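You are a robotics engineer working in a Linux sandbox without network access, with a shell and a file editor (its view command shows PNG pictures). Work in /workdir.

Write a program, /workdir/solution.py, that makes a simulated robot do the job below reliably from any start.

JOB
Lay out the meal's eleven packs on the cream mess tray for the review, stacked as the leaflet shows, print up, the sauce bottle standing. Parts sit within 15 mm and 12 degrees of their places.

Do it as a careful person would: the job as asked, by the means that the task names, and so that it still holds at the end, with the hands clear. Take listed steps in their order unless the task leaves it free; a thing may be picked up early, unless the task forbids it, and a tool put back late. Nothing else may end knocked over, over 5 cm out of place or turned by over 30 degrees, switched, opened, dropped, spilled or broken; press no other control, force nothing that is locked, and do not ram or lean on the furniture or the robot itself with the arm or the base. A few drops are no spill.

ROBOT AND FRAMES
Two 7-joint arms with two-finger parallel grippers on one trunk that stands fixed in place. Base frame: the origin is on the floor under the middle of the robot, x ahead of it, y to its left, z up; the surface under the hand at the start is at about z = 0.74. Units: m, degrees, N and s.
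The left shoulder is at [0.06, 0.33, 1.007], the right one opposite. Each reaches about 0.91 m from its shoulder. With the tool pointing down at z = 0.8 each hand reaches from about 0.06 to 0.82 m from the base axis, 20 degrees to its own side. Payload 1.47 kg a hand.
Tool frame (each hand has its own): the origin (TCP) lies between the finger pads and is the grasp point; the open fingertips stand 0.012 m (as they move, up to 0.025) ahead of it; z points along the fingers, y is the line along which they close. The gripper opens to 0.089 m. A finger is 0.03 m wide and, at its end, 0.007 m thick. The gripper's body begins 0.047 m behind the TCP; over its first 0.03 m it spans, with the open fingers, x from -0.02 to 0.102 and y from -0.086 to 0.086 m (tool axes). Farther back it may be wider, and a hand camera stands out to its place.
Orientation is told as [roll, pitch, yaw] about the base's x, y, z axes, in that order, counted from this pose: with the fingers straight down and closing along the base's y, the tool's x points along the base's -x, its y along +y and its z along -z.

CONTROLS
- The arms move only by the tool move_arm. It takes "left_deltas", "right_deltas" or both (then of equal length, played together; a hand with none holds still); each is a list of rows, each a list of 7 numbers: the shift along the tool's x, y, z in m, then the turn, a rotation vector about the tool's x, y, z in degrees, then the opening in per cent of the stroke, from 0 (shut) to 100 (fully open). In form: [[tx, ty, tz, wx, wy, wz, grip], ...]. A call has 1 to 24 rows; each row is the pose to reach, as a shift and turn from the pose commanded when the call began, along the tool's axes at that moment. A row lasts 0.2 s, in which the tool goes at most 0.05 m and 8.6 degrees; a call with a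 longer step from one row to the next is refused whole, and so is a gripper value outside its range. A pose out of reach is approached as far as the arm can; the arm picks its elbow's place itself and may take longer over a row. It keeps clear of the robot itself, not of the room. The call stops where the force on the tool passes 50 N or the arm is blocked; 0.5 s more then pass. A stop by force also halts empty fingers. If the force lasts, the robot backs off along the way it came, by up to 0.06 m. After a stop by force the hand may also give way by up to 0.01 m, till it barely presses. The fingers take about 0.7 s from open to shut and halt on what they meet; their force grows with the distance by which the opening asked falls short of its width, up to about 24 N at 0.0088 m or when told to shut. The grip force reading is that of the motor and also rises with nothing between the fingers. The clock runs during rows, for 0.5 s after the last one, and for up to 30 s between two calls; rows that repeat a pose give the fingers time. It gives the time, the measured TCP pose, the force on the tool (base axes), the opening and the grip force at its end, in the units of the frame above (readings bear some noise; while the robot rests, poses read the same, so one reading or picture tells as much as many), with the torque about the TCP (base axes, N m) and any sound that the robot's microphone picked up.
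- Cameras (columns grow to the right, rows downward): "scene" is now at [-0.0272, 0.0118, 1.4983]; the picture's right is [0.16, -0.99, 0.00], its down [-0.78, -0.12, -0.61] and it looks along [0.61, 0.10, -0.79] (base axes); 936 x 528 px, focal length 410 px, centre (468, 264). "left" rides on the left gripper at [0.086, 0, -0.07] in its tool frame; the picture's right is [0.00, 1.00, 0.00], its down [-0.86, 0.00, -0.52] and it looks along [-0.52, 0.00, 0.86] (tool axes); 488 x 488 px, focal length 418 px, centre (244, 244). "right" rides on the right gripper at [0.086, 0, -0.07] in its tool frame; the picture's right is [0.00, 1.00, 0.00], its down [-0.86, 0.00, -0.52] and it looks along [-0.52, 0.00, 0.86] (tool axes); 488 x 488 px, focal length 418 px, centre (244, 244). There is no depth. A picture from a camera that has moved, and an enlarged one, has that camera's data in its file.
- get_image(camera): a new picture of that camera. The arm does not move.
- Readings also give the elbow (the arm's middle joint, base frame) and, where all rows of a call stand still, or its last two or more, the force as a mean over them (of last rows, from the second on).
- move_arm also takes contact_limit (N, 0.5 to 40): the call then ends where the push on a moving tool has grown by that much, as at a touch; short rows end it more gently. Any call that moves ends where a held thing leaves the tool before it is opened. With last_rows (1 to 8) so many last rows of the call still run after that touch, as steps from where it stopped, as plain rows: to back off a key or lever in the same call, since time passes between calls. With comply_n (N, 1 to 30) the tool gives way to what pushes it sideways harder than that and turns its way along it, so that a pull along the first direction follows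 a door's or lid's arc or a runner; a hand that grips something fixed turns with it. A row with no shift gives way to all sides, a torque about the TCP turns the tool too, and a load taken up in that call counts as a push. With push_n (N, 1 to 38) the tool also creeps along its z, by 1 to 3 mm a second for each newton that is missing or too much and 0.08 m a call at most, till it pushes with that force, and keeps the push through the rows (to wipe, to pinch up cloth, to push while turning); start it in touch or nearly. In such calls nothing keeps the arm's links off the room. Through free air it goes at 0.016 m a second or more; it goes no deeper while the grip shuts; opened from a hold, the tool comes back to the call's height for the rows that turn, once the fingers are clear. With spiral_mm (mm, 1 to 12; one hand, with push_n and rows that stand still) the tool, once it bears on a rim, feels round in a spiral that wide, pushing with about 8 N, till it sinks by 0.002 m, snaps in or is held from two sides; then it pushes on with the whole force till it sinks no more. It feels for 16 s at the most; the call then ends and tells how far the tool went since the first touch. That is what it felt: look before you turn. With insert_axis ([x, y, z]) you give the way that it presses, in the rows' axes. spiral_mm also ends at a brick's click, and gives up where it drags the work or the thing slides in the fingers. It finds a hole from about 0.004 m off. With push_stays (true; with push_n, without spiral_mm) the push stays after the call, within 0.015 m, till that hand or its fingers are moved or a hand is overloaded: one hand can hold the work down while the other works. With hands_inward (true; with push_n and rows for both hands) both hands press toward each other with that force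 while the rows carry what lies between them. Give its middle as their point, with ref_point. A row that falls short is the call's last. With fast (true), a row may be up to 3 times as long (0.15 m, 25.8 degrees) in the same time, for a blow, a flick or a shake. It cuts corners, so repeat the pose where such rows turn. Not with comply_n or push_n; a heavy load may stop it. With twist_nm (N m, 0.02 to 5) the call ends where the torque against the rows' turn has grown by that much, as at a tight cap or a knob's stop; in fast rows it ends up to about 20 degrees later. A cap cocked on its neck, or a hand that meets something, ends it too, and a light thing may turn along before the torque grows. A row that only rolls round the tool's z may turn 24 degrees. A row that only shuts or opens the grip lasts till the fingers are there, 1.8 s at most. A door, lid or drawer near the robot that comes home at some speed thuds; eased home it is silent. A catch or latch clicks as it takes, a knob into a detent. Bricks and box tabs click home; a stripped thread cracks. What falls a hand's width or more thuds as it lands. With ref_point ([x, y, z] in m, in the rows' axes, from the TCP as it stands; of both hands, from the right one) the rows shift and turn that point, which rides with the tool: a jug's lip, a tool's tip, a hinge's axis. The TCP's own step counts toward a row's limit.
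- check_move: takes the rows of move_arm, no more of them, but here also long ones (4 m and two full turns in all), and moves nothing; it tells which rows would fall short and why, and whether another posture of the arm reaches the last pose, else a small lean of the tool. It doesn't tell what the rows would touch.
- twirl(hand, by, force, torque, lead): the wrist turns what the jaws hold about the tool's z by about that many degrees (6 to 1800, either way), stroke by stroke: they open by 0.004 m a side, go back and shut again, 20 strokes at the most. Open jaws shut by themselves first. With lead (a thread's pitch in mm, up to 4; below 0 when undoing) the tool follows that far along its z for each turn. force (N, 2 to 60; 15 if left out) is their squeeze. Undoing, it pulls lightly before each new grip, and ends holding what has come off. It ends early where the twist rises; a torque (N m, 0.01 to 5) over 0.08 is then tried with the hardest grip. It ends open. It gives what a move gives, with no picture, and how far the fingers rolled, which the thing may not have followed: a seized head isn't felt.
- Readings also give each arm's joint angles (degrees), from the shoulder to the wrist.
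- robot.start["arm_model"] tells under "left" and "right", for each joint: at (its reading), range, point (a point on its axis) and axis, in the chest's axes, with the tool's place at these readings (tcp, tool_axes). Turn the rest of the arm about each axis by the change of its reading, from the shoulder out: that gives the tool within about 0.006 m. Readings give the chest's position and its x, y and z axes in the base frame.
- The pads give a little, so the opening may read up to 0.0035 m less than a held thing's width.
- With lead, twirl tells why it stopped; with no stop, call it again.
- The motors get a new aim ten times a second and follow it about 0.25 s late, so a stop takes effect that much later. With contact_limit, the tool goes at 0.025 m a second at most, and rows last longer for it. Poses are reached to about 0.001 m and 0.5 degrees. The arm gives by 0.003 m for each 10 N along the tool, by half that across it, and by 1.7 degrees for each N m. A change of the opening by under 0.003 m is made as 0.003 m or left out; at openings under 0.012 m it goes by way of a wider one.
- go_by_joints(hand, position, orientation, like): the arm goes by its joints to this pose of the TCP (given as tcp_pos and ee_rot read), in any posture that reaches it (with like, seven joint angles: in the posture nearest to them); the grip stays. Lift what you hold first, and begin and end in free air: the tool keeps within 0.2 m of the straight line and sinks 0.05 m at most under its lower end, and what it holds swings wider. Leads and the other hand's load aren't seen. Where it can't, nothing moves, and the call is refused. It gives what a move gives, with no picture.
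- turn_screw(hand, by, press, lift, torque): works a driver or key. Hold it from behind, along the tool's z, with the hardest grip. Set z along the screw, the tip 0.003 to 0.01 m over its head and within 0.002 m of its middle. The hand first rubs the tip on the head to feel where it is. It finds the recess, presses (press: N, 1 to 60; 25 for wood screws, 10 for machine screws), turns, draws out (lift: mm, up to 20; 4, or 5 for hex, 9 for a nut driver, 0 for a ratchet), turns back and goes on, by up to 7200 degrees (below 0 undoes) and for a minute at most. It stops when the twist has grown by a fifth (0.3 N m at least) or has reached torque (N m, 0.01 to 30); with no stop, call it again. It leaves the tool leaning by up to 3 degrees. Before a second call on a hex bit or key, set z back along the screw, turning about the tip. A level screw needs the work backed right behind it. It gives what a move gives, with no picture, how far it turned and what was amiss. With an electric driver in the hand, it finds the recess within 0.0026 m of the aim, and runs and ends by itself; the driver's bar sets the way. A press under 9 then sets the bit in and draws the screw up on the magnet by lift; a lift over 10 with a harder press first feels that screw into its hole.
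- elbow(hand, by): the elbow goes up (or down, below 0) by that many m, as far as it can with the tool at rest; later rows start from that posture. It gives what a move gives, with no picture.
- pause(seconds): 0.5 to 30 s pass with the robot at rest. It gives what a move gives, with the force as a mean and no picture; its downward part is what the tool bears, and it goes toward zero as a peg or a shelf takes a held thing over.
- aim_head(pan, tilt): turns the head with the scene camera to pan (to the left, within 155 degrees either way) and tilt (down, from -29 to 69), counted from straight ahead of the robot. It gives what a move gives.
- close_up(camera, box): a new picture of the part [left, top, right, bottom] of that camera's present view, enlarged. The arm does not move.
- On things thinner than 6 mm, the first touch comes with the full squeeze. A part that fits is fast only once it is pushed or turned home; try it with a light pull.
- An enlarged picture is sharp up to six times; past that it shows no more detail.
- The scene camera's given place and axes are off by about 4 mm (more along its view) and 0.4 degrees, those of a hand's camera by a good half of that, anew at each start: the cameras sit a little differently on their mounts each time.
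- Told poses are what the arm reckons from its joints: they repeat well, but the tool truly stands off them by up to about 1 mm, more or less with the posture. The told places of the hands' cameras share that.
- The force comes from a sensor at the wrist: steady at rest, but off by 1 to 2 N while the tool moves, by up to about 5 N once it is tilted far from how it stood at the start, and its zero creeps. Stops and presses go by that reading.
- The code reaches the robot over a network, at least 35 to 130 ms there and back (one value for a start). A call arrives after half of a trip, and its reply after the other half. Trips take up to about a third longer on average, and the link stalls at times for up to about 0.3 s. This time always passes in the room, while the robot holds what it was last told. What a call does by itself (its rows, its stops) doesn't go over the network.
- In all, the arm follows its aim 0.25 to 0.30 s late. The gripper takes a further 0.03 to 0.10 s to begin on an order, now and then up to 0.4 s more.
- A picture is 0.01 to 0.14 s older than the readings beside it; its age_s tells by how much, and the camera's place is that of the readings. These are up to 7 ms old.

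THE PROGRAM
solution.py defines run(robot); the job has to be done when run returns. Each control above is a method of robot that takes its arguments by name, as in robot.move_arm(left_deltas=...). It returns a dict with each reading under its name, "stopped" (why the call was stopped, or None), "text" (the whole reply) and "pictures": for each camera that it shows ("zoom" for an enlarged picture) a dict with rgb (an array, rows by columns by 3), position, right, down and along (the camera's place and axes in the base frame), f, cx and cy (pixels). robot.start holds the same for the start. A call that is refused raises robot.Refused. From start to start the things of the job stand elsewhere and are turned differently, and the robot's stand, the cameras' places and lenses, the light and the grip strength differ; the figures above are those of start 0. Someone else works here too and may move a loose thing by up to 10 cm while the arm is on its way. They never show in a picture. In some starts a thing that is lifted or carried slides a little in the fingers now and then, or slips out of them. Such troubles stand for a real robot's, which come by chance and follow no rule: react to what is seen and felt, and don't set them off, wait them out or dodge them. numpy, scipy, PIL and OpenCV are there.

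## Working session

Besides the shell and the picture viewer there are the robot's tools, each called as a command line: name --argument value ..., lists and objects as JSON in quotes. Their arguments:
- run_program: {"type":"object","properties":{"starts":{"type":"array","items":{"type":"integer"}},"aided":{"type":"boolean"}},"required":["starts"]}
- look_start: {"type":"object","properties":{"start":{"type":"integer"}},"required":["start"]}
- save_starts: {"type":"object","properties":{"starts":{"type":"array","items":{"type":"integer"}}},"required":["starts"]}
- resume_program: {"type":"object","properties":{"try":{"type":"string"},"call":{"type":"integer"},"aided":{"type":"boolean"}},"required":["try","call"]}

Start 0 reads:
time: 0.0
left_tcp_pos: [0.4837, 0.2941, 1.0024]
left_ee_rot: [0.0, 0.0, 0.0]
left_force: [0.0, 0.0, 0.0]
left_wrist_torque: [0.0, 0.0, 0.0]
left_grip_width: 0.0887
left_grasp_force: 0.1
left_joint angles: [33.5, -11.0, -26.7, 121.5, -5.2, 68.4, -170.8]
left_elbow: [0.065, 0.3548, 1.3039]
right_tcp_pos: [0.4612, -0.0337, 0.9953]
right_ee_rot: [-0.1, 0.1, 0.0]
right_force: [0.0, 0.0, 0.0]
right_wrist_torque: [0.0, 0.0, 0.0]
right_grip_width: 0.0887
right_grasp_force: 0.0
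right_joint angles: [20.8, 4.8, 16.3, 106.7, -1.5, 68.7, -142.5]
right_elbow: [0.1252, -0.2899, 1.2948]
chest position: [-0.0001, -0.0001, 1.0069]
chest axes: [[1.0, -0.0004, 0.0], [0.0004, 1.0, 0.0], [0.0, 0.0, 1.0]]
head pan, tilt: [9.0, 52.1]
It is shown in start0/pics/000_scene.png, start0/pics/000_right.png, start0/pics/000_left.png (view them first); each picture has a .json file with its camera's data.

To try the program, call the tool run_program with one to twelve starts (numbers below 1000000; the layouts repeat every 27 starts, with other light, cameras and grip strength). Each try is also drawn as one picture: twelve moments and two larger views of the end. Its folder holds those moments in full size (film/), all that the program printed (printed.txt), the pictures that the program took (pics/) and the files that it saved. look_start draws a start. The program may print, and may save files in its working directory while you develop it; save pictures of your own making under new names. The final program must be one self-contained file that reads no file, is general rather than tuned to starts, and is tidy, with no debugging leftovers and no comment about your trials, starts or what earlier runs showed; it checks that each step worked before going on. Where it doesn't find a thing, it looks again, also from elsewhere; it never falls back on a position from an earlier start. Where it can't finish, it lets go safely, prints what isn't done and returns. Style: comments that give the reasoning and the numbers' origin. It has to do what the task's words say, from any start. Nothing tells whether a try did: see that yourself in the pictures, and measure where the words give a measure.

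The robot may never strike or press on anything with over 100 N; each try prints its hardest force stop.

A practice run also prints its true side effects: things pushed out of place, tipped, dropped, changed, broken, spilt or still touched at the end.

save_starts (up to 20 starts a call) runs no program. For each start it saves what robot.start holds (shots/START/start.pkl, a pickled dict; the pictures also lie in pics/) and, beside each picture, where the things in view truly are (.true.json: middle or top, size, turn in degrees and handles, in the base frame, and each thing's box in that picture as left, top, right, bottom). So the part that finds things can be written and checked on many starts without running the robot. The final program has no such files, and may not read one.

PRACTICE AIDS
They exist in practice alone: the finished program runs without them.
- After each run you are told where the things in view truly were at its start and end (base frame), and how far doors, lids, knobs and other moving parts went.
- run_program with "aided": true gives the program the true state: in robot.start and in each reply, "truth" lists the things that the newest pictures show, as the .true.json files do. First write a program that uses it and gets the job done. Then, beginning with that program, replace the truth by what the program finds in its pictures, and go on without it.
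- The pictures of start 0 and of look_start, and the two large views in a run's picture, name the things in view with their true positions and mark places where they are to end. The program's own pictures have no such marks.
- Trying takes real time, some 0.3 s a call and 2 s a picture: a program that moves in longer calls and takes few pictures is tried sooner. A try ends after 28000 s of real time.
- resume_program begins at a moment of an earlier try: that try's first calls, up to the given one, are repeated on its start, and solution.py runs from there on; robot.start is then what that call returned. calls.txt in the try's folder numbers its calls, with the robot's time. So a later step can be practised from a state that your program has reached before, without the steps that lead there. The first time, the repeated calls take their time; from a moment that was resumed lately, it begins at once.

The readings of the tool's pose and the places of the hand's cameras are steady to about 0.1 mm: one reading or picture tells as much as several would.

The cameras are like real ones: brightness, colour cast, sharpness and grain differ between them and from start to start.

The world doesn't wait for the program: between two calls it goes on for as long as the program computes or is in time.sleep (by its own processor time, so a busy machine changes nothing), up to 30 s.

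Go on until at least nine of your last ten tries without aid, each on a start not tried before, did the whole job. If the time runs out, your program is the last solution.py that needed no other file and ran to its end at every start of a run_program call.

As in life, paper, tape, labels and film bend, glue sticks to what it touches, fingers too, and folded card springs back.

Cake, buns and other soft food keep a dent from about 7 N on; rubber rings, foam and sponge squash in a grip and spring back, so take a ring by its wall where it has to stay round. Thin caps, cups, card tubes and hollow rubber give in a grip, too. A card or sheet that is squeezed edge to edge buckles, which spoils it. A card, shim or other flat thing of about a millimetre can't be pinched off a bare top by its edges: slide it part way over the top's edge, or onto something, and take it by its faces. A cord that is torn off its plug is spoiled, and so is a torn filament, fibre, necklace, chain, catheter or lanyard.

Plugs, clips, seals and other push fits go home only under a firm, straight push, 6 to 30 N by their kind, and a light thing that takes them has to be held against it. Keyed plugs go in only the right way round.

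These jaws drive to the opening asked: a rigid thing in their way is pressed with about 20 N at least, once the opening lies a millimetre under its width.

```bash
cd /workdir; ls -laR . | head -100; nproc; free -g; python3 -V
```

```text
.:
total 16
drwxr-xr-x  4 agent agent 4096 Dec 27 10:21 .
drwxr-xr-x 22 root  root  4096 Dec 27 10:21 ..
drwxr-xr-x  2 agent agent 4096 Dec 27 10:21 pics
drwxr-xr-x  3 agent agent 4096 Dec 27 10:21 start0

./pics:
total 8
drwxr-xr-x 2 agent agent 4096 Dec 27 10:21 .
drwxr-xr-x 4 agent agent 4096 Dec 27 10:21 ..

./start0:
total 12
drwxr-xr-x 3 agent agent 4096 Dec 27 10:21 .
drwxr-xr-x 4 agent agent 4096 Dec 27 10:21 ..
drwxr-xr-x 2 agent agent 4096 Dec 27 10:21 pics

./start0/pics:
total 1204
drwxr-xr-x 2 agent agent   4096 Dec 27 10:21 .
drwxr-xr-x 3 agent agent   4096 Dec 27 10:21 ..
-rw-r--r-- 1 agent agent    196 Jan  1  1970 000_left.json
-rw-r--r-- 1 agent agent 285334 Jan  1  1970 000_left.png
-rw-r--r-- 1 agent agent    197 Jan  1  1970 000_right.json
-rw-r--r-- 1 agent agent 274593 Jan  1  1970 000_right.png
-rw-r--r-- 1 agent agent    199 Jan  1  1970 000_scene.json
-rw-r--r-- 1 agent agent 645416 Jan  1  1970 000_scene.png
2
               total        used        free      shared  buff/cache   available
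Mem:               3           0           3           0           0           3
Swap:              0           0           0
Python 3.13.15
```

View /workdir/start0/pics/000_scene.png

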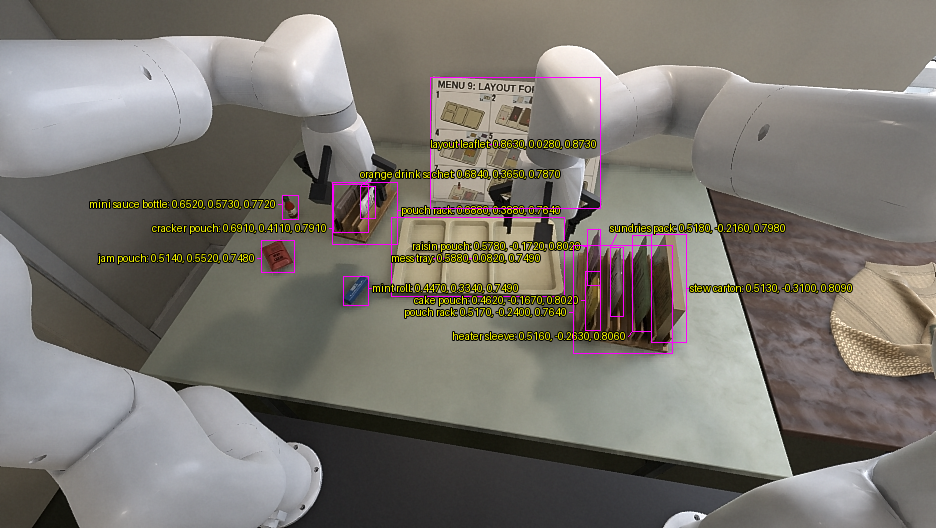

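View /workdir/start0/pics/000_right.png

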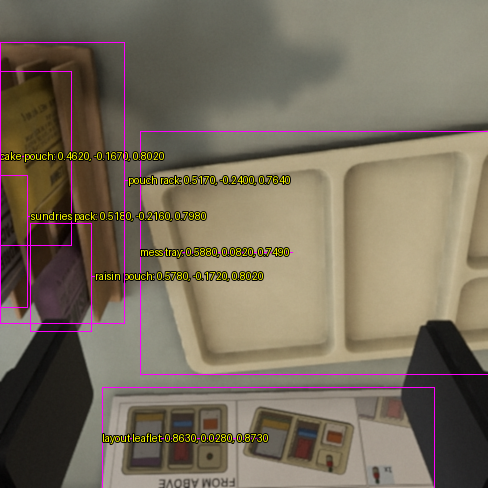

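View /workdir/start0/pics/000_left.png

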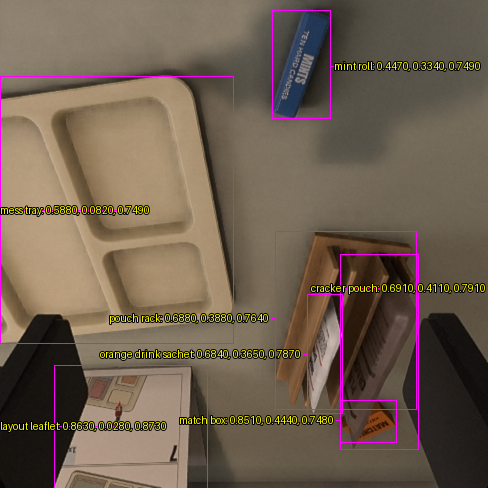

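save_starts --starts '[0,1,2,3,4,5,6,7,8,9,10,11,12,13]'

```text
shots/0: start.pkl, pics/000_scene.true.json, pics/000_right.true.json, pics/000_left.true.json
shots/1: start.pkl, pics/000_scene.true.json, pics/000_right.true.json, pics/000_left.true.json
shots/2: start.pkl, pics/000_scene.true.json, pics/000_right.true.json, pics/000_left.true.json
shots/3: start.pkl, pics/000_scene.true.json, pics/000_right.true.json, pics/000_left.true.json
shots/4: start.pkl, pics/000_scene.true.json, pics/000_right.true.json, pics/000_left.true.json
shots/5: start.pkl, pics/000_scene.true.json, pics/000_right.true.json, pics/000_left.true.json
shots/6: start.pkl, pics/000_scene.true.json, pics/000_right.true.json, pics/000_left.true.json
shots/7: start.pkl, pics/000_scene.true.json, pics/000_right.true.json, pics/000_left.true.json
shots/8: start.pkl, pics/000_scene.true.json, pics/000_right.true.json, pics/000_left.true.json
shots/9: start.pkl, pics/000_scene.true.json, pics/000_right.true.json, pics/000_left.true.json
shots/10: start.pkl, pics/000_scene.true.json, pics/000_right.true.json, pics/000_left.true.json
shots/11: start.pkl, pics/000_scene.true.json, pics/000_right.true.json, pics/000_left.true.json
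shots/12: start.pkl, pics/000_scene.true.json, pics/000_right.true.json, pics/000_left.true.json
shots/13: start.pkl, pics/000_scene.true.json, pics/000_right.true.json, pics/000_left.true.json
```

```bash
cd /workdir; cat start0/pics/*.json; pip list 2>/dev/null
```

```text
{"position": [0.3979, 0.2941, 1.0724], "right": [-0.0006, 1.0, -0.0009], "down": [0.8552, 0.001, 0.5183], "along": [0.5183, -0.0004, -0.8552], "f": 417.7, "cx": 244.0, "cy": 244.0, "age_s": 0.042}{"position": [0.3753, -0.0337, 1.0663], "right": [-0.0014, 1.0, -0.0015], "down": [0.8559, 0.002, 0.5171], "along": [0.5171, -0.0006, -0.8559], "f": 417.7, "cx": 244.0, "cy": 244.0, "age_s": 0.039}{"position": [-0.0272, 0.0118, 1.4983], "right": [0.1557, -0.9878, 0.0], "down": [-0.7796, -0.1229, -0.6141], "along": [0.6066, 0.0956, -0.7892], "f": 409.9, "cx": 468.0, "cy": 264.0, "age_s": 0.028}
```

save_starts --starts '[14,15,16,17,18,19,20,21,22,23,24,25,26]'

```text
shots/14: start.pkl, pics/000_scene.true.json, pics/000_right.true.json, pics/000_left.true.json
shots/15: start.pkl, pics/000_scene.true.json, pics/000_right.true.json, pics/000_left.true.json
shots/16: start.pkl, pics/000_scene.true.json, pics/000_right.true.json, pics/000_left.true.json
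shots/17: start.pkl, pics/000_scene.true.json, pics/000_right.true.json, pics/000_left.true.json
shots/18: start.pkl, pics/000_scene.true.json, pics/000_right.true.json, pics/000_left.true.json
shots/19: start.pkl, pics/000_scene.true.json, pics/000_right.true.json, pics/000_left.true.json
shots/20: start.pkl, pics/000_scene.true.json, pics/000_right.true.json, pics/000_left.true.json
shots/21: start.pkl, pics/000_scene.true.json, pics/000_right.true.json, pics/000_left.true.json
shots/22: start.pkl, pics/000_scene.true.json, pics/000_right.true.json, pics/000_left.true.json
shots/23: start.pkl, pics/000_scene.true.json, pics/000_right.true.json, pics/000_left.true.json
shots/24: start.pkl, pics/000_scene.true.json, pics/000_right.true.json, pics/000_left.true.json
shots/25: start.pkl, pics/000_scene.true.json, pics/000_right.true.json, pics/000_left.true.json
shots/26: start.pkl, pics/000_scene.true.json, pics/000_right.true.json, pics/000_left.true.json
```

```bash
cd /workdir; ls shots/0 shots/0/pics; python3 -c "
import json,pickle
for c in ['scene','left','right']:
    d=json.load(open(f'shots/0/pics/000_{c}.true.json'))
    print(c)
    for t in (d if isinstance(d,list) else d.items()): print('  ',t)
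s=pickle.load(open('shots/0/start.pkl','rb'))
for k,v in s.items():
    if k!='pictures': print(k,':',v)
print({k:list(v.keys()) for k,v in s['pictures'].items()})
import numpy,scipy,cv2,PIL
print(numpy.__version__,scipy.__version__,cv2.__version__,PIL.__version__)
"
```

```text
shots/0:
pics
start.pkl

shots/0/pics:
000_left.json
000_left.png
000_left.true.json
000_right.json
000_right.png
000_right.true.json
000_scene.json
000_scene.png
000_scene.true.json
scene
   ('time_s', 0.0)
   ('things', [{'name': 'mess tray', 'centre': [0.588, 0.082, 0.749], 'size': [0.38, 0.23, 0.018], 'yaw': -82.0, 'tilt': 0, 'foot_top_z': [0.74, 0.758], 'box': [391, 217, 564, 296]}, {'name': 'stew carton', 'centre': [0.513, -0.31, 0.809], 'size': [0.118, 0.186, 0.021], 'yaw': -94.0, 'tilt': 90, 'foot_top_z': [0.75, 0.868], 'box': [651, 234, 686, 342]}, {'name': 'heater sleeve', 'centre': [0.516, -0.263, 0.806], 'size': [0.112, 0.18, 0.008], 'yaw': -94.0, 'tilt': 90, 'foot_top_z': [0.75, 0.862], 'box': [632, 235, 651, 331]}, {'name': 'raisin pouch', 'centre': [0.578, -0.172, 0.802], 'size': [0.104, 0.084, 0.014], 'yaw': -94.0, 'tilt': 90, 'foot_top_z': [0.75, 0.854], 'box': [587, 229, 600, 285]}, {'name': 'cake pouch', 'centre': [0.462, -0.167, 0.802], 'size': [0.104, 0.084, 0.014], 'yaw': -94.0, 'tilt': 90, 'foot_top_z': [0.75, 0.854], 'box': [585, 271, 600, 330]}, {'name': 'sundries pack', 'centre': [0.518, -0.216, 0.798], 'size': [0.096, 0.124, 0.012], 'yaw': -94.0, 'tilt': 90, 'foot_top_z': [0.75, 0.846], 'box': [610, 247, 623, 316]}, {'name': 'cracker pouch', 'centre': [0.691, 0.411, 0.791], 'size': [0.082, 0.172, 0.016], 'yaw': -99.0, 'tilt': 90, 'foot_top_z': [0.75, 0.832], 'box': [333, 184, 368, 232]}, {'name': 'jam pouch', 'centre': [0.514, 0.552, 0.748], 'size': [0.05, 0.088, 0.016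], 'yaw': 133.0, 'tilt': 0, 'foot_top_z': [0.74, 0.756], 'box': [261, 240, 294, 272]}, {'name': 'mint roll', 'centre': [0.447, 0.334, 0.749], 'size': [0.07, 0.018, 0.018], 'yaw': -17.0, 'tilt': 0, 'foot_top_z': [0.74, 0.758], 'box': [343, 276, 368, 305]}, {'name': 'orange drink sachet', 'centre': [0.684, 0.365, 0.787], 'size': [0.074, 0.098, 0.008], 'yaw': -99.0, 'tilt': 90, 'foot_top_z': [0.75, 0.824], 'box': [360, 186, 375, 218]}, {'name': 'match box', 'centre': [0.851, 0.444, 0.748], 'size': [0.053, 0.036, 0.016], 'yaw': -52.0, 'tilt': 0, 'foot_top_z': [0.74, 0.756]}, {'name': 'mini sauce bottle', 'centre': [0.652, 0.573, 0.772], 'size': [0.023, 0.023, 0.065], 'yaw': -84.0, 'tilt': 0, 'foot_top_z': [0.74, 0.805], 'box': [282, 195, 298, 219]}, {'name': 'pouch rack', 'centre': [0.517, -0.24, 0.764], 'size': [0.185, 0.225, 0.048], 'yaw': -93.0, 'tilt': 0, 'foot_top_z': [0.74, 0.788], 'box': [573, 245, 672, 353]}, {'name': 'pouch rack', 'centre': [0.688, 0.388, 0.764], 'size': [0.091, 0.19, 0.048], 'yaw': -99.0, 'tilt': 0, 'foot_top_z': [0.74, 0.788], 'box': [332, 182, 397, 244]}, {'name': 'layout leaflet', 'centre': [0.863, 0.028, 0.873], 'size': [0.42, 0.193, 0.265], 'yaw': -88.0, 'tilt': 0, 'foot_top_z': [0.74, 1.005], 'box': [430, 77, 600, 208]}])
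left
   ('time_s', 0.0)
   ('things', [{'name': 'mess tray', 'centre': [0.588, 0.082, 0.749], 'size': [0.38, 0.23, 0.018], 'yaw': -82.0, 'tilt': 0, 'foot_top_z': [0.74, 0.758], 'box': [0, 76, 233, 343]}, {'name': 'stew carton', 'centre': [0.513, -0.31, 0.809], 'size': [0.118, 0.186, 0.021], 'yaw': -94.0, 'tilt': 90, 'foot_top_z': [0.75, 0.868]}, {'name': 'heater sleeve', 'centre': [0.516, -0.263, 0.806], 'size': [0.112, 0.18, 0.008], 'yaw': -94.0, 'tilt': 90, 'foot_top_z': [0.75, 0.862]}, {'name': 'raisin pouch', 'centre': [0.578, -0.172, 0.802], 'size': [0.104, 0.084, 0.014], 'yaw': -94.0, 'tilt': 90, 'foot_top_z': [0.75, 0.854]}, {'name': 'cake pouch', 'centre': [0.462, -0.167, 0.802], 'size': [0.104, 0.084, 0.014], 'yaw': -94.0, 'tilt': 90, 'foot_top_z': [0.75, 0.854]}, {'name': 'sundries pack', 'centre': [0.518, -0.216, 0.798], 'size': [0.096, 0.124, 0.012], 'yaw': -94.0, 'tilt': 90, 'foot_top_z': [0.75, 0.846]}, {'name': 'cracker pouch', 'centre': [0.691, 0.411, 0.791], 'size': [0.082, 0.172, 0.016], 'yaw': -99.0, 'tilt': 90, 'foot_top_z': [0.75, 0.832], 'box': [340, 254, 418, 449]}, {'name': 'jam pouch', 'centre': [0.514, 0.552, 0.748], 'size': [0.05, 0.088, 0.016], 'yaw': 133.0, 'tilt': 0, 'foot_top_z': [0.74, 0.756]}, {'name': 'mint roll', 'centre': [0.447, 0.334, 0.749], 'size': [0.07, 0.018, 0.018], 'yaw': -17.0, 'tilt': 0, 'foot_top_z': [0.74, 0.758], 'box': [272, 10, 330, 118]}, {'name': 'orange drink sachet', 'centre': [0.684, 0.365, 0.787], 'size': [0.074, 0.098, 0.008], 'yaw': -99.0, 'tilt': 90, 'foot_top_z': [0.75, 0.824], 'box': [307, 294, 342, 413]}, {'name': 'match box', 'centre': [0.851, 0.444, 0.748], 'size': [0.053, 0.036, 0.016], 'yaw': -52.0, 'tilt': 0, 'foot_top_z': [0.74, 0.756], 'box': [340, 400, 396, 442]}, {'name': 'mini sauce bottle', 'centre':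 [0.652, 0.573, 0.772], 'size': [0.023, 0.023, 0.065], 'yaw': -84.0, 'tilt': 0, 'foot_top_z': [0.74, 0.805]}, {'name': 'pouch rack', 'centre': [0.517, -0.24, 0.764], 'size': [0.185, 0.225, 0.048], 'yaw': -93.0, 'tilt': 0, 'foot_top_z': [0.74, 0.788]}, {'name': 'pouch rack', 'centre': [0.688, 0.388, 0.764], 'size': [0.091, 0.19, 0.048], 'yaw': -99.0, 'tilt': 0, 'foot_top_z': [0.74, 0.788], 'box': [275, 231, 416, 409]}, {'name': 'layout leaflet', 'centre': [0.863, 0.028, 0.873], 'size': [0.42, 0.193, 0.265], 'yaw': -88.0, 'tilt': 0, 'foot_top_z': [0.74, 1.005], 'box': [54, 365, 207, 488]}])
right
   ('time_s', 0.0)
   ('things', [{'name': 'mess tray', 'centre': [0.588, 0.082, 0.749], 'size': [0.38, 0.23, 0.018], 'yaw': -82.0, 'tilt': 0, 'foot_top_z': [0.74, 0.758], 'box': [140, 131, 488, 374]}, {'name': 'stew carton', 'centre': [0.513, -0.31, 0.809], 'size': [0.118, 0.186, 0.021], 'yaw': -94.0, 'tilt': 90, 'foot_top_z': [0.75, 0.868]}, {'name': 'heater sleeve', 'centre': [0.516, -0.263, 0.806], 'size': [0.112, 0.18, 0.008], 'yaw': -94.0, 'tilt': 90, 'foot_top_z': [0.75, 0.862]}, {'name': 'raisin pouch', 'centre': [0.578, -0.172, 0.802], 'size': [0.104, 0.084, 0.014], 'yaw': -94.0, 'tilt': 90, 'foot_top_z': [0.75, 0.854], 'box': [30, 223, 91, 331]}, {'name': 'cake pouch', 'centre': [0.462, -0.167, 0.802], 'size': [0.104, 0.084, 0.014], 'yaw': -94.0, 'tilt': 90, 'foot_top_z': [0.75, 0.854], 'box': [0, 71, 71, 245]}, {'name': 'sundries pack', 'centre': [0.518, -0.216, 0.798], 'size': [0.096, 0.124, 0.012], 'yaw': -94.0, 'tilt': 90, 'foot_top_z': [0.75, 0.846], 'box': [0, 175, 27, 307]}, {'name': 'cracker pouch', 'centre': [0.691, 0.411, 0.791], 'size': [0.082, 0.172, 0.016], 'yaw': -99.0, 'tilt': 90, 'foot_top_z': [0.75, 0.832]}, {'name': 'jam pouch', 'centre': [0.514, 0.552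, 0.748], 'size': [0.05, 0.088, 0.016], 'yaw': 133.0, 'tilt': 0, 'foot_top_z': [0.74, 0.756]}, {'name': 'mint roll', 'centre': [0.447, 0.334, 0.749], 'size': [0.07, 0.018, 0.018], 'yaw': -17.0, 'tilt': 0, 'foot_top_z': [0.74, 0.758]}, {'name': 'orange drink sachet', 'centre': [0.684, 0.365, 0.787], 'size': [0.074, 0.098, 0.008], 'yaw': -99.0, 'tilt': 90, 'foot_top_z': [0.75, 0.824]}, {'name': 'match box', 'centre': [0.851, 0.444, 0.748], 'size': [0.053, 0.036, 0.016], 'yaw': -52.0, 'tilt': 0, 'foot_top_z': [0.74, 0.756]}, {'name': 'mini sauce bottle', 'centre': [0.652, 0.573, 0.772], 'size': [0.023, 0.023, 0.065], 'yaw': -84.0, 'tilt': 0, 'foot_top_z': [0.74, 0.805]}, {'name': 'pouch rack', 'centre': [0.517, -0.24, 0.764], 'size': [0.185, 0.225, 0.048], 'yaw': -93.0, 'tilt': 0, 'foot_top_z': [0.74, 0.788], 'box': [0, 42, 124, 323]}, {'name': 'pouch rack', 'centre': [0.688, 0.388, 0.764], 'size': [0.091, 0.19, 0.048], 'yaw': -99.0, 'tilt': 0, 'foot_top_z': [0.74, 0.788]}, {'name': 'layout leaflet', 'centre': [0.863, 0.028, 0.873], 'size': [0.42, 0.193, 0.265], 'yaw': -88.0, 'tilt': 0, 'foot_top_z': [0.74, 1.005], 'box': [102, 387, 434, 488]}])
stopped : None
text : time: 0.0
left_tcp_pos: [0.4837, 0.2941, 1.0024]
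left_ee_rot: [0.0, 0.0, 0.0]
left_force: [0.0, 0.0, 0.0]
left_wrist_torque: [0.0, 0.0, 0.0]
left_grip_width: 0.0887
left_grasp_force: 0.1
left_joint angles: [33.5, -11.0, -26.7, 121.5, -5.2, 68.4, -170.8]
left_elbow: [0.065, 0.3548, 1.3039]
right_tcp_pos: [0.4612, -0.0337, 0.9953]
right_ee_rot: [-0.1, 0.1, 0.0]
right_force: [0.0, 0.0, 0.0]
right_wrist_torque: [0.0, 0.0, 0.0]
right_grip_width: 0.0887
right_grasp_force: 0.0
right_joint angles: [20.8, 4.8, 16.3, 106.7, -1.5, 68.7, -142.5]
right_elbow: [0.1252, -0.2899, 1.2948]
chest position: [-0.0001, -0.0001, 1.0069]
chest axes: [[1.0, -0.0004, 0.0], [0.0004, 1.0, 0.0], [0.0, 0.0, 1.0]]
head pan, tilt: [9.0, 52.1]
time : 0.0
left_tcp_pos : [0.4837, 0.2941, 1.0024]
left_ee_rot : [0.0, 0.0, 0.0]
left_force : [0.0, 0.0, 0.0]
left_wrist_torque : [0.0, 0.0, 0.0]
left_grip_width : 0.0887
left_grasp_force : 0.1
left_joint angles : [33.5, -11.0, -26.7, 121.5, -5.2, 68.4, -170.8]
left_elbow : [0.065, 0.3548, 1.3039]
right_tcp_pos : [0.4612, -0.0337, 0.9953]
right_ee_rot : [-0.1, 0.1, 0.0]
right_force : [0.0, 0.0, 0.0]
right_wrist_torque : [0.0, 0.0, 0.0]
right_grip_width : 0.0887
right_grasp_force : 0.0
right_joint angles : [20.8, 4.8, 16.3, 106.7, -1.5, 68.7, -142.5]
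right_elbow : [0.1252, -0.2899, 1.2948]
chest position : [-0.0001, -0.0001, 1.0069]
chest axes : [[1.0, -0.0004, 0.0], [0.0004, 1.0, 0.0], [0.0, 0.0, 1.0]]
head pan, tilt : [9.0, 52.1]
arm_model : {'left': {'at': [33.51, -10.96, -26.66, 121.49, -5.24, 68.38, -170.78], 'range': [[-175.0, 175.0], [-116.0, 118.0], [-175.0, 175.0], [-3.0, 181.0], [-175.0, 175.0], [-95.0, 178.0], [-175.0, 175.0]], 'point': [[0.06, 0.33, 0.0], [0.06, 0.33, 0.0], [0.0136, 0.3607, 0.2877], [0.065, 0.355, 0.2966], [0.4085, 0.3065, 0.2423], [0.4085, 0.3065, 0.2423], [0.4836, 0.2943, 0.1453]], 'axis': [[0.0, 0.0, -1.0], [0.5521, 0.8338, 0.0], [0.1585, -0.1049, -0.9818], [0.126, 0.9884, -0.0853], [-0.9179, 0.1488, 0.368], [0.1599, 0.9871, -0.0004], [-0.0005, 0.0005, 1.0]], 'slides': [False, False, False, False, False, False, False], 'tcp': [0.4836, 0.2942, -0.0044], 'tool_axes': [[-1.0, -0.0004, -0.0005], [-0.0004, 1.0, -0.0005], [0.0005, -0.0005, -1.0]]}, 'right': {'at': [20.76, 4.83, 16.33, 106.74, -1.48, 68.72, -142.5], 'range': [[-175.0, 175.0], [-116.0, 118.0], [-175.0, 175.0], [-3.0, 181.0], [-175.0, 175.0], [-95.0, 178.0], [-175.0, 175.0]], 'point': [[0.06, -0.33, 0.0], [0.06, -0.33, 0.0], [0.083, -0.3213, 0.292], [0.1248, -0.2897, 0.2877], [0.4012, -0.0796, 0.2351], [0.4012, -0.0796, 0.2351], [0.4613, -0.0333, 0.138]], 'axis': [[0.0, 0.0, 1.0], [-0.3545, 0.9351, 0.0], [0.0787, 0.0298, 0.9965], [-0.6021, 0.798, 0.0236], [0.7382, 0.5678, -0.3643], [-0.6098, 0.7926, -0.0003], [-0.0009, -0.0011, -1.0]], 'slides': [False, False, False, False, False, False, False], 'tcp': [0.4612, -0.0335, -0.0118], 'tool_axes': [[-1.0, -0.0012, 0.0009], [-0.0012, 1.0, -0.0011], [-0.0009, -0.0011, -1.0]]}}
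{'scene': ['position', 'right', 'down', 'along', 'f', 'cx', 'cy', 'age_s', 'rgb'], 'right': ['position', 'right', 'down', 'along', 'f', 'cx', 'cy', 'age_s', 'rgb'], 'left': ['position', 'right', 'down', 'along', 'f', 'cx', 'cy', 'age_s', 'rgb']}
2.3.5 1.16.1 4.12.0 12.3.0
```

```bash
cd /workdir; mkdir -p dev/v; python3 -c "
import json,pickle
import numpy as np
from PIL import Image
for s in range(27):
    d=json.load(open(f'shots/{s}/pics/000_scene.true.json'))
    st=pickle.load(open(f'shots/{s}/start.pkl','rb'))
    print('START',s, st['left_tcp_pos'],st['right_tcp_pos'],st['head pan, tilt'],st['chest position'], st['pictures']['scene']['f'],st['pictures']['left']['f'])
    for t in d['things']: print('   %-22s'%t['name'],t['centre'],t['size'],t['yaw'],t['tilt'],t['foot_top_z'], {k:v for k,v in t.items() if k not in ('name','centre','size','yaw','tilt','foot_top_z','box')} or '')
" | head -130
python3 -c "
import pickle
from PIL import Image
import numpy as np
for g in range(5):
    W=Image.new('RGB',(936*2,528*3))
    for i in range(6):
        s=g*6+i
        if s>26: break
        st=pickle.load(open(f'/workdir/shots/{s}/start.pkl','rb'))
        W.paste(Image.fromarray(st['pictures']['scene']['rgb']),((i%2)*936,(i//2)*528))
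    W.save(f'/workdir/dev/v/sheet{g}.png')
"
```

```text
START 0 [0.4837, 0.2941, 1.0024] [0.4612, -0.0337, 0.9953] [9.0, 52.1] [-0.0001, -0.0001, 1.0069] 409.9 417.7
   mess tray              [0.588, 0.082, 0.749] [0.38, 0.23, 0.018] -82.0 0 [0.74, 0.758] 
   stew carton            [0.513, -0.31, 0.809] [0.118, 0.186, 0.021] -94.0 90 [0.75, 0.868] 
   heater sleeve          [0.516, -0.263, 0.806] [0.112, 0.18, 0.008] -94.0 90 [0.75, 0.862] 
   raisin pouch           [0.578, -0.172, 0.802] [0.104, 0.084, 0.014] -94.0 90 [0.75, 0.854] 
   cake pouch             [0.462, -0.167, 0.802] [0.104, 0.084, 0.014] -94.0 90 [0.75, 0.854] 
   sundries pack          [0.518, -0.216, 0.798] [0.096, 0.124, 0.012] -94.0 90 [0.75, 0.846] 
   cracker pouch          [0.691, 0.411, 0.791] [0.082, 0.172, 0.016] -99.0 90 [0.75, 0.832] 
   jam pouch              [0.514, 0.552, 0.748] [0.05, 0.088, 0.016] 133.0 0 [0.74, 0.756] 
   mint roll              [0.447, 0.334, 0.749] [0.07, 0.018, 0.018] -17.0 0 [0.74, 0.758] 
   orange drink sachet    [0.684, 0.365, 0.787] [0.074, 0.098, 0.008] -99.0 90 [0.75, 0.824] 
   match box              [0.851, 0.444, 0.748] [0.053, 0.036, 0.016] -52.0 0 [0.74, 0.756] 
   mini sauce bottle      [0.652, 0.573, 0.772] [0.023, 0.023, 0.065] -84.0 0 [0.74, 0.805] 
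   pouch rack             [0.517, -0.24, 0.764] [0.185, 0.225, 0.048] -93.0 0 [0.74, 0.788] 
   pouch rack             [0.688, 0.388, 0.764] [0.091, 0.19, 0.048] -99.0 0 [0.74, 0.788] 
   layout leaflet         [0.863, 0.028, 0.873] [0.42, 0.193, 0.265] -88.0 0 [0.74, 1.005] 
START 1 [0.3965, 0.2389, 1.0591] [0.4729, -0.2011, 0.9987] [-4.1, 54.5] [0.0, 0.0, 1.007] 365.9 417.7
   mess tray              [0.486, -0.044, 0.749] [0.38, 0.23, 0.018] 162.0 0 [0.74, 0.758] 
   stew carton            [0.644, -0.408, 0.809] [0.118, 0.186, 0.021] -84.0 90 [0.75, 0.868] 
   heater sleeve          [0.639, -0.361, 0.806] [0.112, 0.18, 0.008] -84.0 90 [0.75, 0.862] 
   raisin pouch           [0.686, -0.261, 0.802] [0.104, 0.084, 0.014] -84.0 90 [0.75, 0.854] 
   cake pouch             [0.57, -0.274, 0.802] [0.104, 0.084, 0.014] -84.0 90 [0.75, 0.854] 
   sundries pack          [0.634, -0.314, 0.798] [0.096, 0.124, 0.012] -84.0 90 [0.75, 0.846] 
   cracker pouch          [0.637, 0.283, 0.791] [0.082, 0.172, 0.016] -109.0 90 [0.75, 0.832] 
   jam pouch              [0.639, 0.42, 0.748] [0.05, 0.088, 0.016] -85.0 0 [0.74, 0.756] 
   mint roll              [0.411, 0.219, 0.749] [0.07, 0.018, 0.018] -25.0 0 [0.74, 0.758] 
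   orange drink sachet    [0.621, 0.238, 0.787] [0.074, 0.098, 0.008] -109.0 90 [0.75, 0.824] 
   match box              [0.778, 0.466, 0.748] [0.053, 0.036, 0.016] 52.0 0 [0.74, 0.756] 
   mini sauce bottle      [0.793, 0.253, 0.772] [0.023, 0.023, 0.065] 106.0 0 [0.74, 0.805] 
   pouch rack             [0.636, -0.338, 0.764] [0.185, 0.225, 0.048] -83.0 0 [0.74, 0.788] 
   pouch rack             [0.629, 0.26, 0.764] [0.091, 0.19, 0.048] -109.0 0 [0.74, 0.788] 
START 2 [0.4046, 0.2239, 1.0735] [0.566, -0.2559, 0.9793] [-12.0, 54.9] [0.0002, -0.0002, 1.007] 347.3 417.7
   mess tray              [0.474, -0.006, 0.749] [0.38, 0.23, 0.018] -167.0 0 [0.74, 0.758] 
   stew carton            [0.567, -0.436, 0.809] [0.118, 0.186, 0.021] -123.0 90 [0.75, 0.868] 
   heater sleeve          [0.593, -0.396, 0.806] [0.112, 0.18, 0.008] -123.0 90 [0.75, 0.862] 
   raisin pouch           [0.692, -0.348, 0.802] [0.104, 0.084, 0.014] -123.0 90 [0.75, 0.854] 
   cake pouch             [0.594, -0.286, 0.802] [0.104, 0.084, 0.014] -123.0 90 [0.75, 0.854] 
   sundries pack          [0.618, -0.357, 0.798] [0.096, 0.124, 0.012] -123.0 90 [0.75, 0.846] 
   cracker pouch          [0.624, 0.237, 0.791] [0.082, 0.172, 0.016] -90.0 90 [0.75, 0.832] 
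   jam pouch              [0.785, 0.27, 0.748] [0.05, 0.088, 0.016] 152.0 0 [0.74, 0.756] 
   mint roll              [0.6, 0.333, 0.749] [0.07, 0.018, 0.018] -69.0 0 [0.74, 0.758] 
   orange drink sachet    [0.624, 0.19, 0.787] [0.074, 0.098, 0.008] -90.0 90 [0.75, 0.824] 
   match box              [0.389, 0.201, 0.748] [0.053, 0.036, 0.016] 162.0 0 [0.74, 0.756] 
   mini sauce bottle      [0.908, 0.353, 0.772] [0.023, 0.023, 0.065] 101.0 0 [0.74, 0.805] 
   pouch rack             [0.605, -0.376, 0.764] [0.185, 0.225, 0.048] -123.0 0 [0.74, 0.788] 
   layout leaflet         [0.875, -0.1, 0.873] [0.42, 0.193, 0.265] -88.0 0 [0.74, 1.005] 
   pouch rack             [0.624, 0.213, 0.764] [0.091, 0.19, 0.048] -90.0 0 [0.74, 0.788] 
START 3 [0.41, 0.2136, 1.0862] [0.4395, -0.1456, 1.0418] [-4.9, 54.6] [-0.0, -0.0001, 1.007] 355.6 417.7
   mess tray              [0.46, -0.03, 0.749] [0.38, 0.23, 0.018] 167.0 0 [0.74, 0.758] 
   stew carton            [0.736, -0.464, 0.809] [0.118, 0.186, 0.021] -92.0 90 [0.75, 0.868] 
   heater sleeve          [0.737, -0.417, 0.806] [0.112, 0.18, 0.008] -91.0 90 [0.75, 0.862] 
   raisin pouch           [0.796, -0.323, 0.802] [0.104, 0.084, 0.014] -92.0 90 [0.75, 0.854] 
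   cake pouch             [0.68, -0.322, 0.802] [0.104, 0.084, 0.014] -92.0 90 [0.75, 0.854] 
   sundries pack          [0.737, -0.37, 0.798] [0.096, 0.124, 0.012] -92.0 90 [0.75, 0.846] 
   cracker pouch          [0.647, 0.238, 0.791] [0.082, 0.172, 0.016] -98.0 90 [0.75, 0.832] 
   jam pouch              [0.482, 0.369, 0.748] [0.05, 0.088, 0.016] 44.0 0 [0.74, 0.756] 
   mint roll              [0.42, 0.259, 0.749] [0.07, 0.018, 0.018] 13.0 0 [0.74, 0.758] 
   orange drink sachet    [0.64, 0.192, 0.787] [0.074, 0.098, 0.008] -98.0 90 [0.75, 0.824] 
   match box              [0.671, 0.361, 0.748] [0.053, 0.036, 0.016] -43.0 0 [0.74, 0.756] 
   mini sauce bottle      [0.873, 0.228, 0.772] [0.023, 0.023, 0.065] -126.0 0 [0.74, 0.805] 
   pouch rack             [0.643, 0.215, 0.764] [0.091, 0.19, 0.048] -98.0 0 [0.74, 0.788] 
START 4 [0.4263, 0.2686, 1.0245] [0.4275, -0.1775, 1.0633] [3.6, 53.2] [0.0001, -0.0, 1.0071] 314.9 417.7
   mess tray              [0.584, -0.016, 0.749] [0.38, 0.23, 0.018] -27.0 0 [0.74, 0.758] 
   stew carton            [0.582, -0.409, 0.809] [0.118, 0.186, 0.021] -98.0 90 [0.75, 0.868] 
   heater sleeve          [0.588, -0.362, 0.806] [0.112, 0.18, 0.008] -98.0 90 [0.75, 0.862] 
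   raisin pouch           [0.658, -0.277, 0.802] [0.104, 0.084, 0.014] -98.0 90 [0.75, 0.854] 
   cake pouch             [0.543, -0.261, 0.802] [0.104, 0.084, 0.014] -98.0 90 [0.75, 0.854] 
   sundries pack          [0.594, -0.316, 0.798] [0.096, 0.124, 0.012] -98.0 90 [0.75, 0.846] 
   cracker pouch          [0.7, 0.28, 0.791] [0.082, 0.172, 0.016] -88.0 90 [0.75, 0.832] 
   jam pouch              [0.49, 0.27, 0.748] [0.05, 0.088, 0.016] 62.0 0 [0.74, 0.756] 
   mint roll              [0.6, 0.403, 0.749] [0.07, 0.018, 0.018] -140.0 0 [0.74, 0.758] 
   orange drink sachet    [0.702, 0.233, 0.787] [0.074, 0.098, 0.008] -88.0 90 [0.75, 0.824] 
   match box              [0.801, 0.354, 0.748] [0.053, 0.036, 0.016] -170.0 0 [0.74, 0.756] 
   mini sauce bottle      [0.649, 0.336, 0.772] [0.023, 0.023, 0.065] 23.0 0 [0.74, 0.805] 
   pouch rack             [0.701, 0.256, 0.764] [0.091, 0.19, 0.048] -88.0 0 [0.74, 0.788] 
   pouch rack             [0.591, -0.339, 0.764] [0.185, 0.225, 0.048] -98.0 0 [0.74, 0.788] 
START 5 [0.3311, 0.625, 1.0554] [0.3815, -0.088, 1.0615] [-6.1, 50.0] [-0.0001, 0.0001, 1.007] 361.1 417.7
   mess tray              [0.616, 0.008, 0.749] [0.38, 0.23, 0.018] -176.0 0 [0.74, 0.758] 
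   stew carton            [0.693, -0.393, 0.809] [0.118, 0.186, 0.021] -75.0 90 [0.75, 0.868] 
   heater sleeve          [0.68, -0.348, 0.806] [0.112, 0.18, 0.008] -75.0 90 [0.75, 0.862] 
   raisin pouch           [0.711, -0.242, 0.802] [0.104, 0.084, 0.014] -75.0 90 [0.75, 0.854] 
   cake pouch             [0.599, -0.273, 0.802] [0.104, 0.084, 0.014] -75.0 90 [0.75, 0.854] 
   sundries pack          [0.668, -0.303, 0.798] [0.096, 0.124, 0.012] -75.0 90 [0.75, 0.846] 
   cracker pouch          [0.725, 0.266, 0.791] [0.082, 0.172, 0.016] -88.0 90 [0.75, 0.832] 
   jam pouch              [0.747, 0.358, 0.748] [0.05, 0.088, 0.016] -29.0 0 [0.74, 0.756] 
   mint roll              [0.556, 0.321, 0.749] [0.07, 0.018, 0.018] 114.0 0 [0.74, 0.758] 
   orange drink sachet    [0.727, 0.219, 0.787] [0.074, 0.098, 0.008] -88.0 90 [0.75, 0.824] 
   match box              [0.893, 0.379, 0.748] [0.053, 0.036, 0.016] -13.0 0 [0.74, 0.756] 
   mini sauce bottle      [0.857, 0.444, 0.772] [0.023, 0.023, 0.065] -25.0 0 [0.74, 0.805] 
START 6 [0.4516, 0.2594, 1.0092] [0.4849, -0.068, 1.0312] [0.3, 47.4] [-0.0, -0.0002, 1.0071] 319.5 417.7
   mess tray              [0.665, 0.042, 0.749] [0.38, 0.23, 0.018] -84.0 0 [0.74, 0.758] 
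   stew carton            [0.602, -0.356, 0.809] [0.118, 0.186, 0.021] -83.0 90 [0.75, 0.868] 
   heater sleeve          [0.596, -0.31, 0.806] [0.112, 0.18, 0.008] -83.0 90 [0.75, 0.862] 
   raisin pouch           [0.641, -0.209, 0.802] [0.104, 0.084, 0.014] -83.0 90 [0.75, 0.854] 
   cake pouch             [0.526, -0.225, 0.802] [0.104, 0.084, 0.014] -83.0 90 [0.75, 0.854] 
   sundries pack          [0.59, -0.263, 0.798] [0.096, 0.124, 0.012] -83.0 90 [0.75, 0.846] 
   cracker pouch          [0.714, 0.38, 0.791] [0.082, 0.172, 0.016] -107.0 90 [0.75, 0.832] 
   jam pouch              [0.535, 0.44, 0.748] [0.05, 0.088, 0.016] 49.0 0 [0.74, 0.756] 
   mint roll              [0.862, 0.337, 0.749] [0.07, 0.018, 0.018] 44.0 0 [0.74, 0.758] 
   orange drink sachet    [0.7, 0.335, 0.787] [0.074, 0.098, 0.008] -107.0 90 [0.75, 0.824] 
   match box              [0.849, 0.474, 0.748] [0.053, 0.036, 0.016] 32.0 0 [0.74, 0.756] 
   mini sauce bottle      [0.671, 0.52, 0.772] [0.023, 0.023, 0.065] 68.0 0 [0.74, 0.805] 
   pouch rack             [0.593, -0.286, 0.764] [0.185, 0.225, 0.048] -82.0 0 [0.74, 0.788] 
   pouch rack             [0.707, 0.358, 0.764] [0.091, 0.19, 0.048] -107.0 0 [0.74, 0.788] 
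START 7 [0.383, 0.2602, 1.0698] [0.3812, -0.0899, 1.0652] [-3.5, 56.6] [0.0001, -0.0001, 1.0071] 331.2 417.7
   mess tray              [0.462, 0.07, 0.749] [0.38, 0.23, 0.018] -166.0 0 [0.74, 0.758] 
   stew carton            [0.466, -0.324, 0.809] [0.118, 0.186, 0.021] -119.0 90 [0.75, 0.868] 
   heater sleeve          [0.488, -0.283, 0.806] [0.112, 0.18, 0.008] -119.0 90 [0.75, 0.862] 
   raisin pouch           [0.584, -0.227, 0.802] [0.104, 0.084, 0.014] -119.0 90 [0.75, 0.854] 
   cake pouch             [0.481, -0.172, 0.802] [0.104, 0.084, 0.014] -119.0 90 [0.75, 0.854] 
   sundries pack          [0.511, -0.241, 0.798] [0.096, 0.124, 0.012] -119.0 90 [0.75, 0.846] 
   cracker pouch          [0.648, 0.347, 0.791] [0.082, 0.172, 0.016] -104.0 90 [0.75, 0.832] 
   jam pouch              [0.626, 0.44, 0.748] [0.05, 0.088, 0.016] -92.0 0 [0.74, 0.756] 
   mint roll              [0.83, 0.319, 0.749] [0.07, 0.018, 0.018] -164.0 0 [0.74, 0.758] 
   orange drink sachet    [0.636, 0.301, 0.787] [0.074, 0.098, 0.008] -104.0 90 [0.75, 0.824] 
   match box              [0.792, 0.496, 0.748] [0.053, 0.036, 0.016] -74.0 0 [0.74, 0.756] 
   mini sauce bottle      [0.716, 0.222, 0.772] [0.023, 0.023, 0.065] -103.0 0 [0.74, 0.805] 
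   pouch rack             [0.5, -0.262, 0.764] [0.185, 0.225, 0.048] -118.0 0 [0.74, 0.788] 
   pouch rack             [0.642, 0.324, 0.764] [0.091, 0.19, 0.048] -104.0 0 [0.74, 0.788] 
START 8 [0.4879, 0.2171, 0.982] [0.5047, -0.2347, 0.9793] [-7.4, 49.8] [-0.0, 0.0001, 1.0069] 363.2 417.7
   mess tray              [0.607, -0.05, 0.749] [0.38, 0.23, 0.018] -1.0 0 [0.74, 0.758] 
   stew carton            [0.612, -0.384, 0.809] [0.118, 0.186, 0.021] -76.0 90 [0.75, 0.868] 
   heater sleeve          [0.6, -0.339, 0.806] [0.112, 0.18, 0.008] -76.0 90 [0.75, 0.862] 
   raisin pouch           [0.634, -0.233, 0.802] [0.104, 0.084, 0.014] -76.0 90 [0.75, 0.854] 
   cake pouch             [0.521, -0.262, 0.802] [0.104, 0.084, 0.014] -76.0 90 [0.75, 0.854] 
   sundries pack          [0.589, -0.293, 0.798] [0.096, 0.124, 0.012] -76.0 90 [0.75, 0.846] 
   cracker pouch          [0.702, 0.228, 0.791] [0.082, 0.172, 0.016] -62.0 90 [0.75, 0.832] 
   jam pouch              [0.478, 0.228, 0.748] [0.05, 0.088, 0.016] -102.0 0 [0.74, 0.756] 
   mint roll              [0.886, 0.148, 0.749] [0.07, 0.018, 0.018] -132.0 0 [0.74, 0.758] 
   orange drink sachet    [0.725, 0.187, 0.787] [0.074, 0.098, 0.008] -62.0 90 [0.75, 0.824] Traceback (most recent call last):
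  File "<string>", line 9, in <module>
    for t in d['things']: print('   %-22s'%t['name'],t['centre'],t['size'],t['yaw'],t['tilt'],t['foot_top_z'], {k:v for k,v in t.items() if k not in ('name','centre','size','yaw','tilt','foot_top_z','box')} or '')
                          ~~~~~^^^^^^^^^^^^^^^^^^^^^^^^^^^^^^^^^^^^^^^^^^^^^^^^^^^^^^^^^^^^^^^^^^^^^^^^^^^^^^^^^^^^^^^^^^^^^^^^^^^^^^^^^^^^^^^^^^^^^^^^^^^^^^^^^^^^^^^^^^^^^^^^^^^^^^^^^^^^^^^^^^^^^^^^^^^^^^^^^^^^^^
BrokenPipeError: [Errno 32] Broken pipe
```

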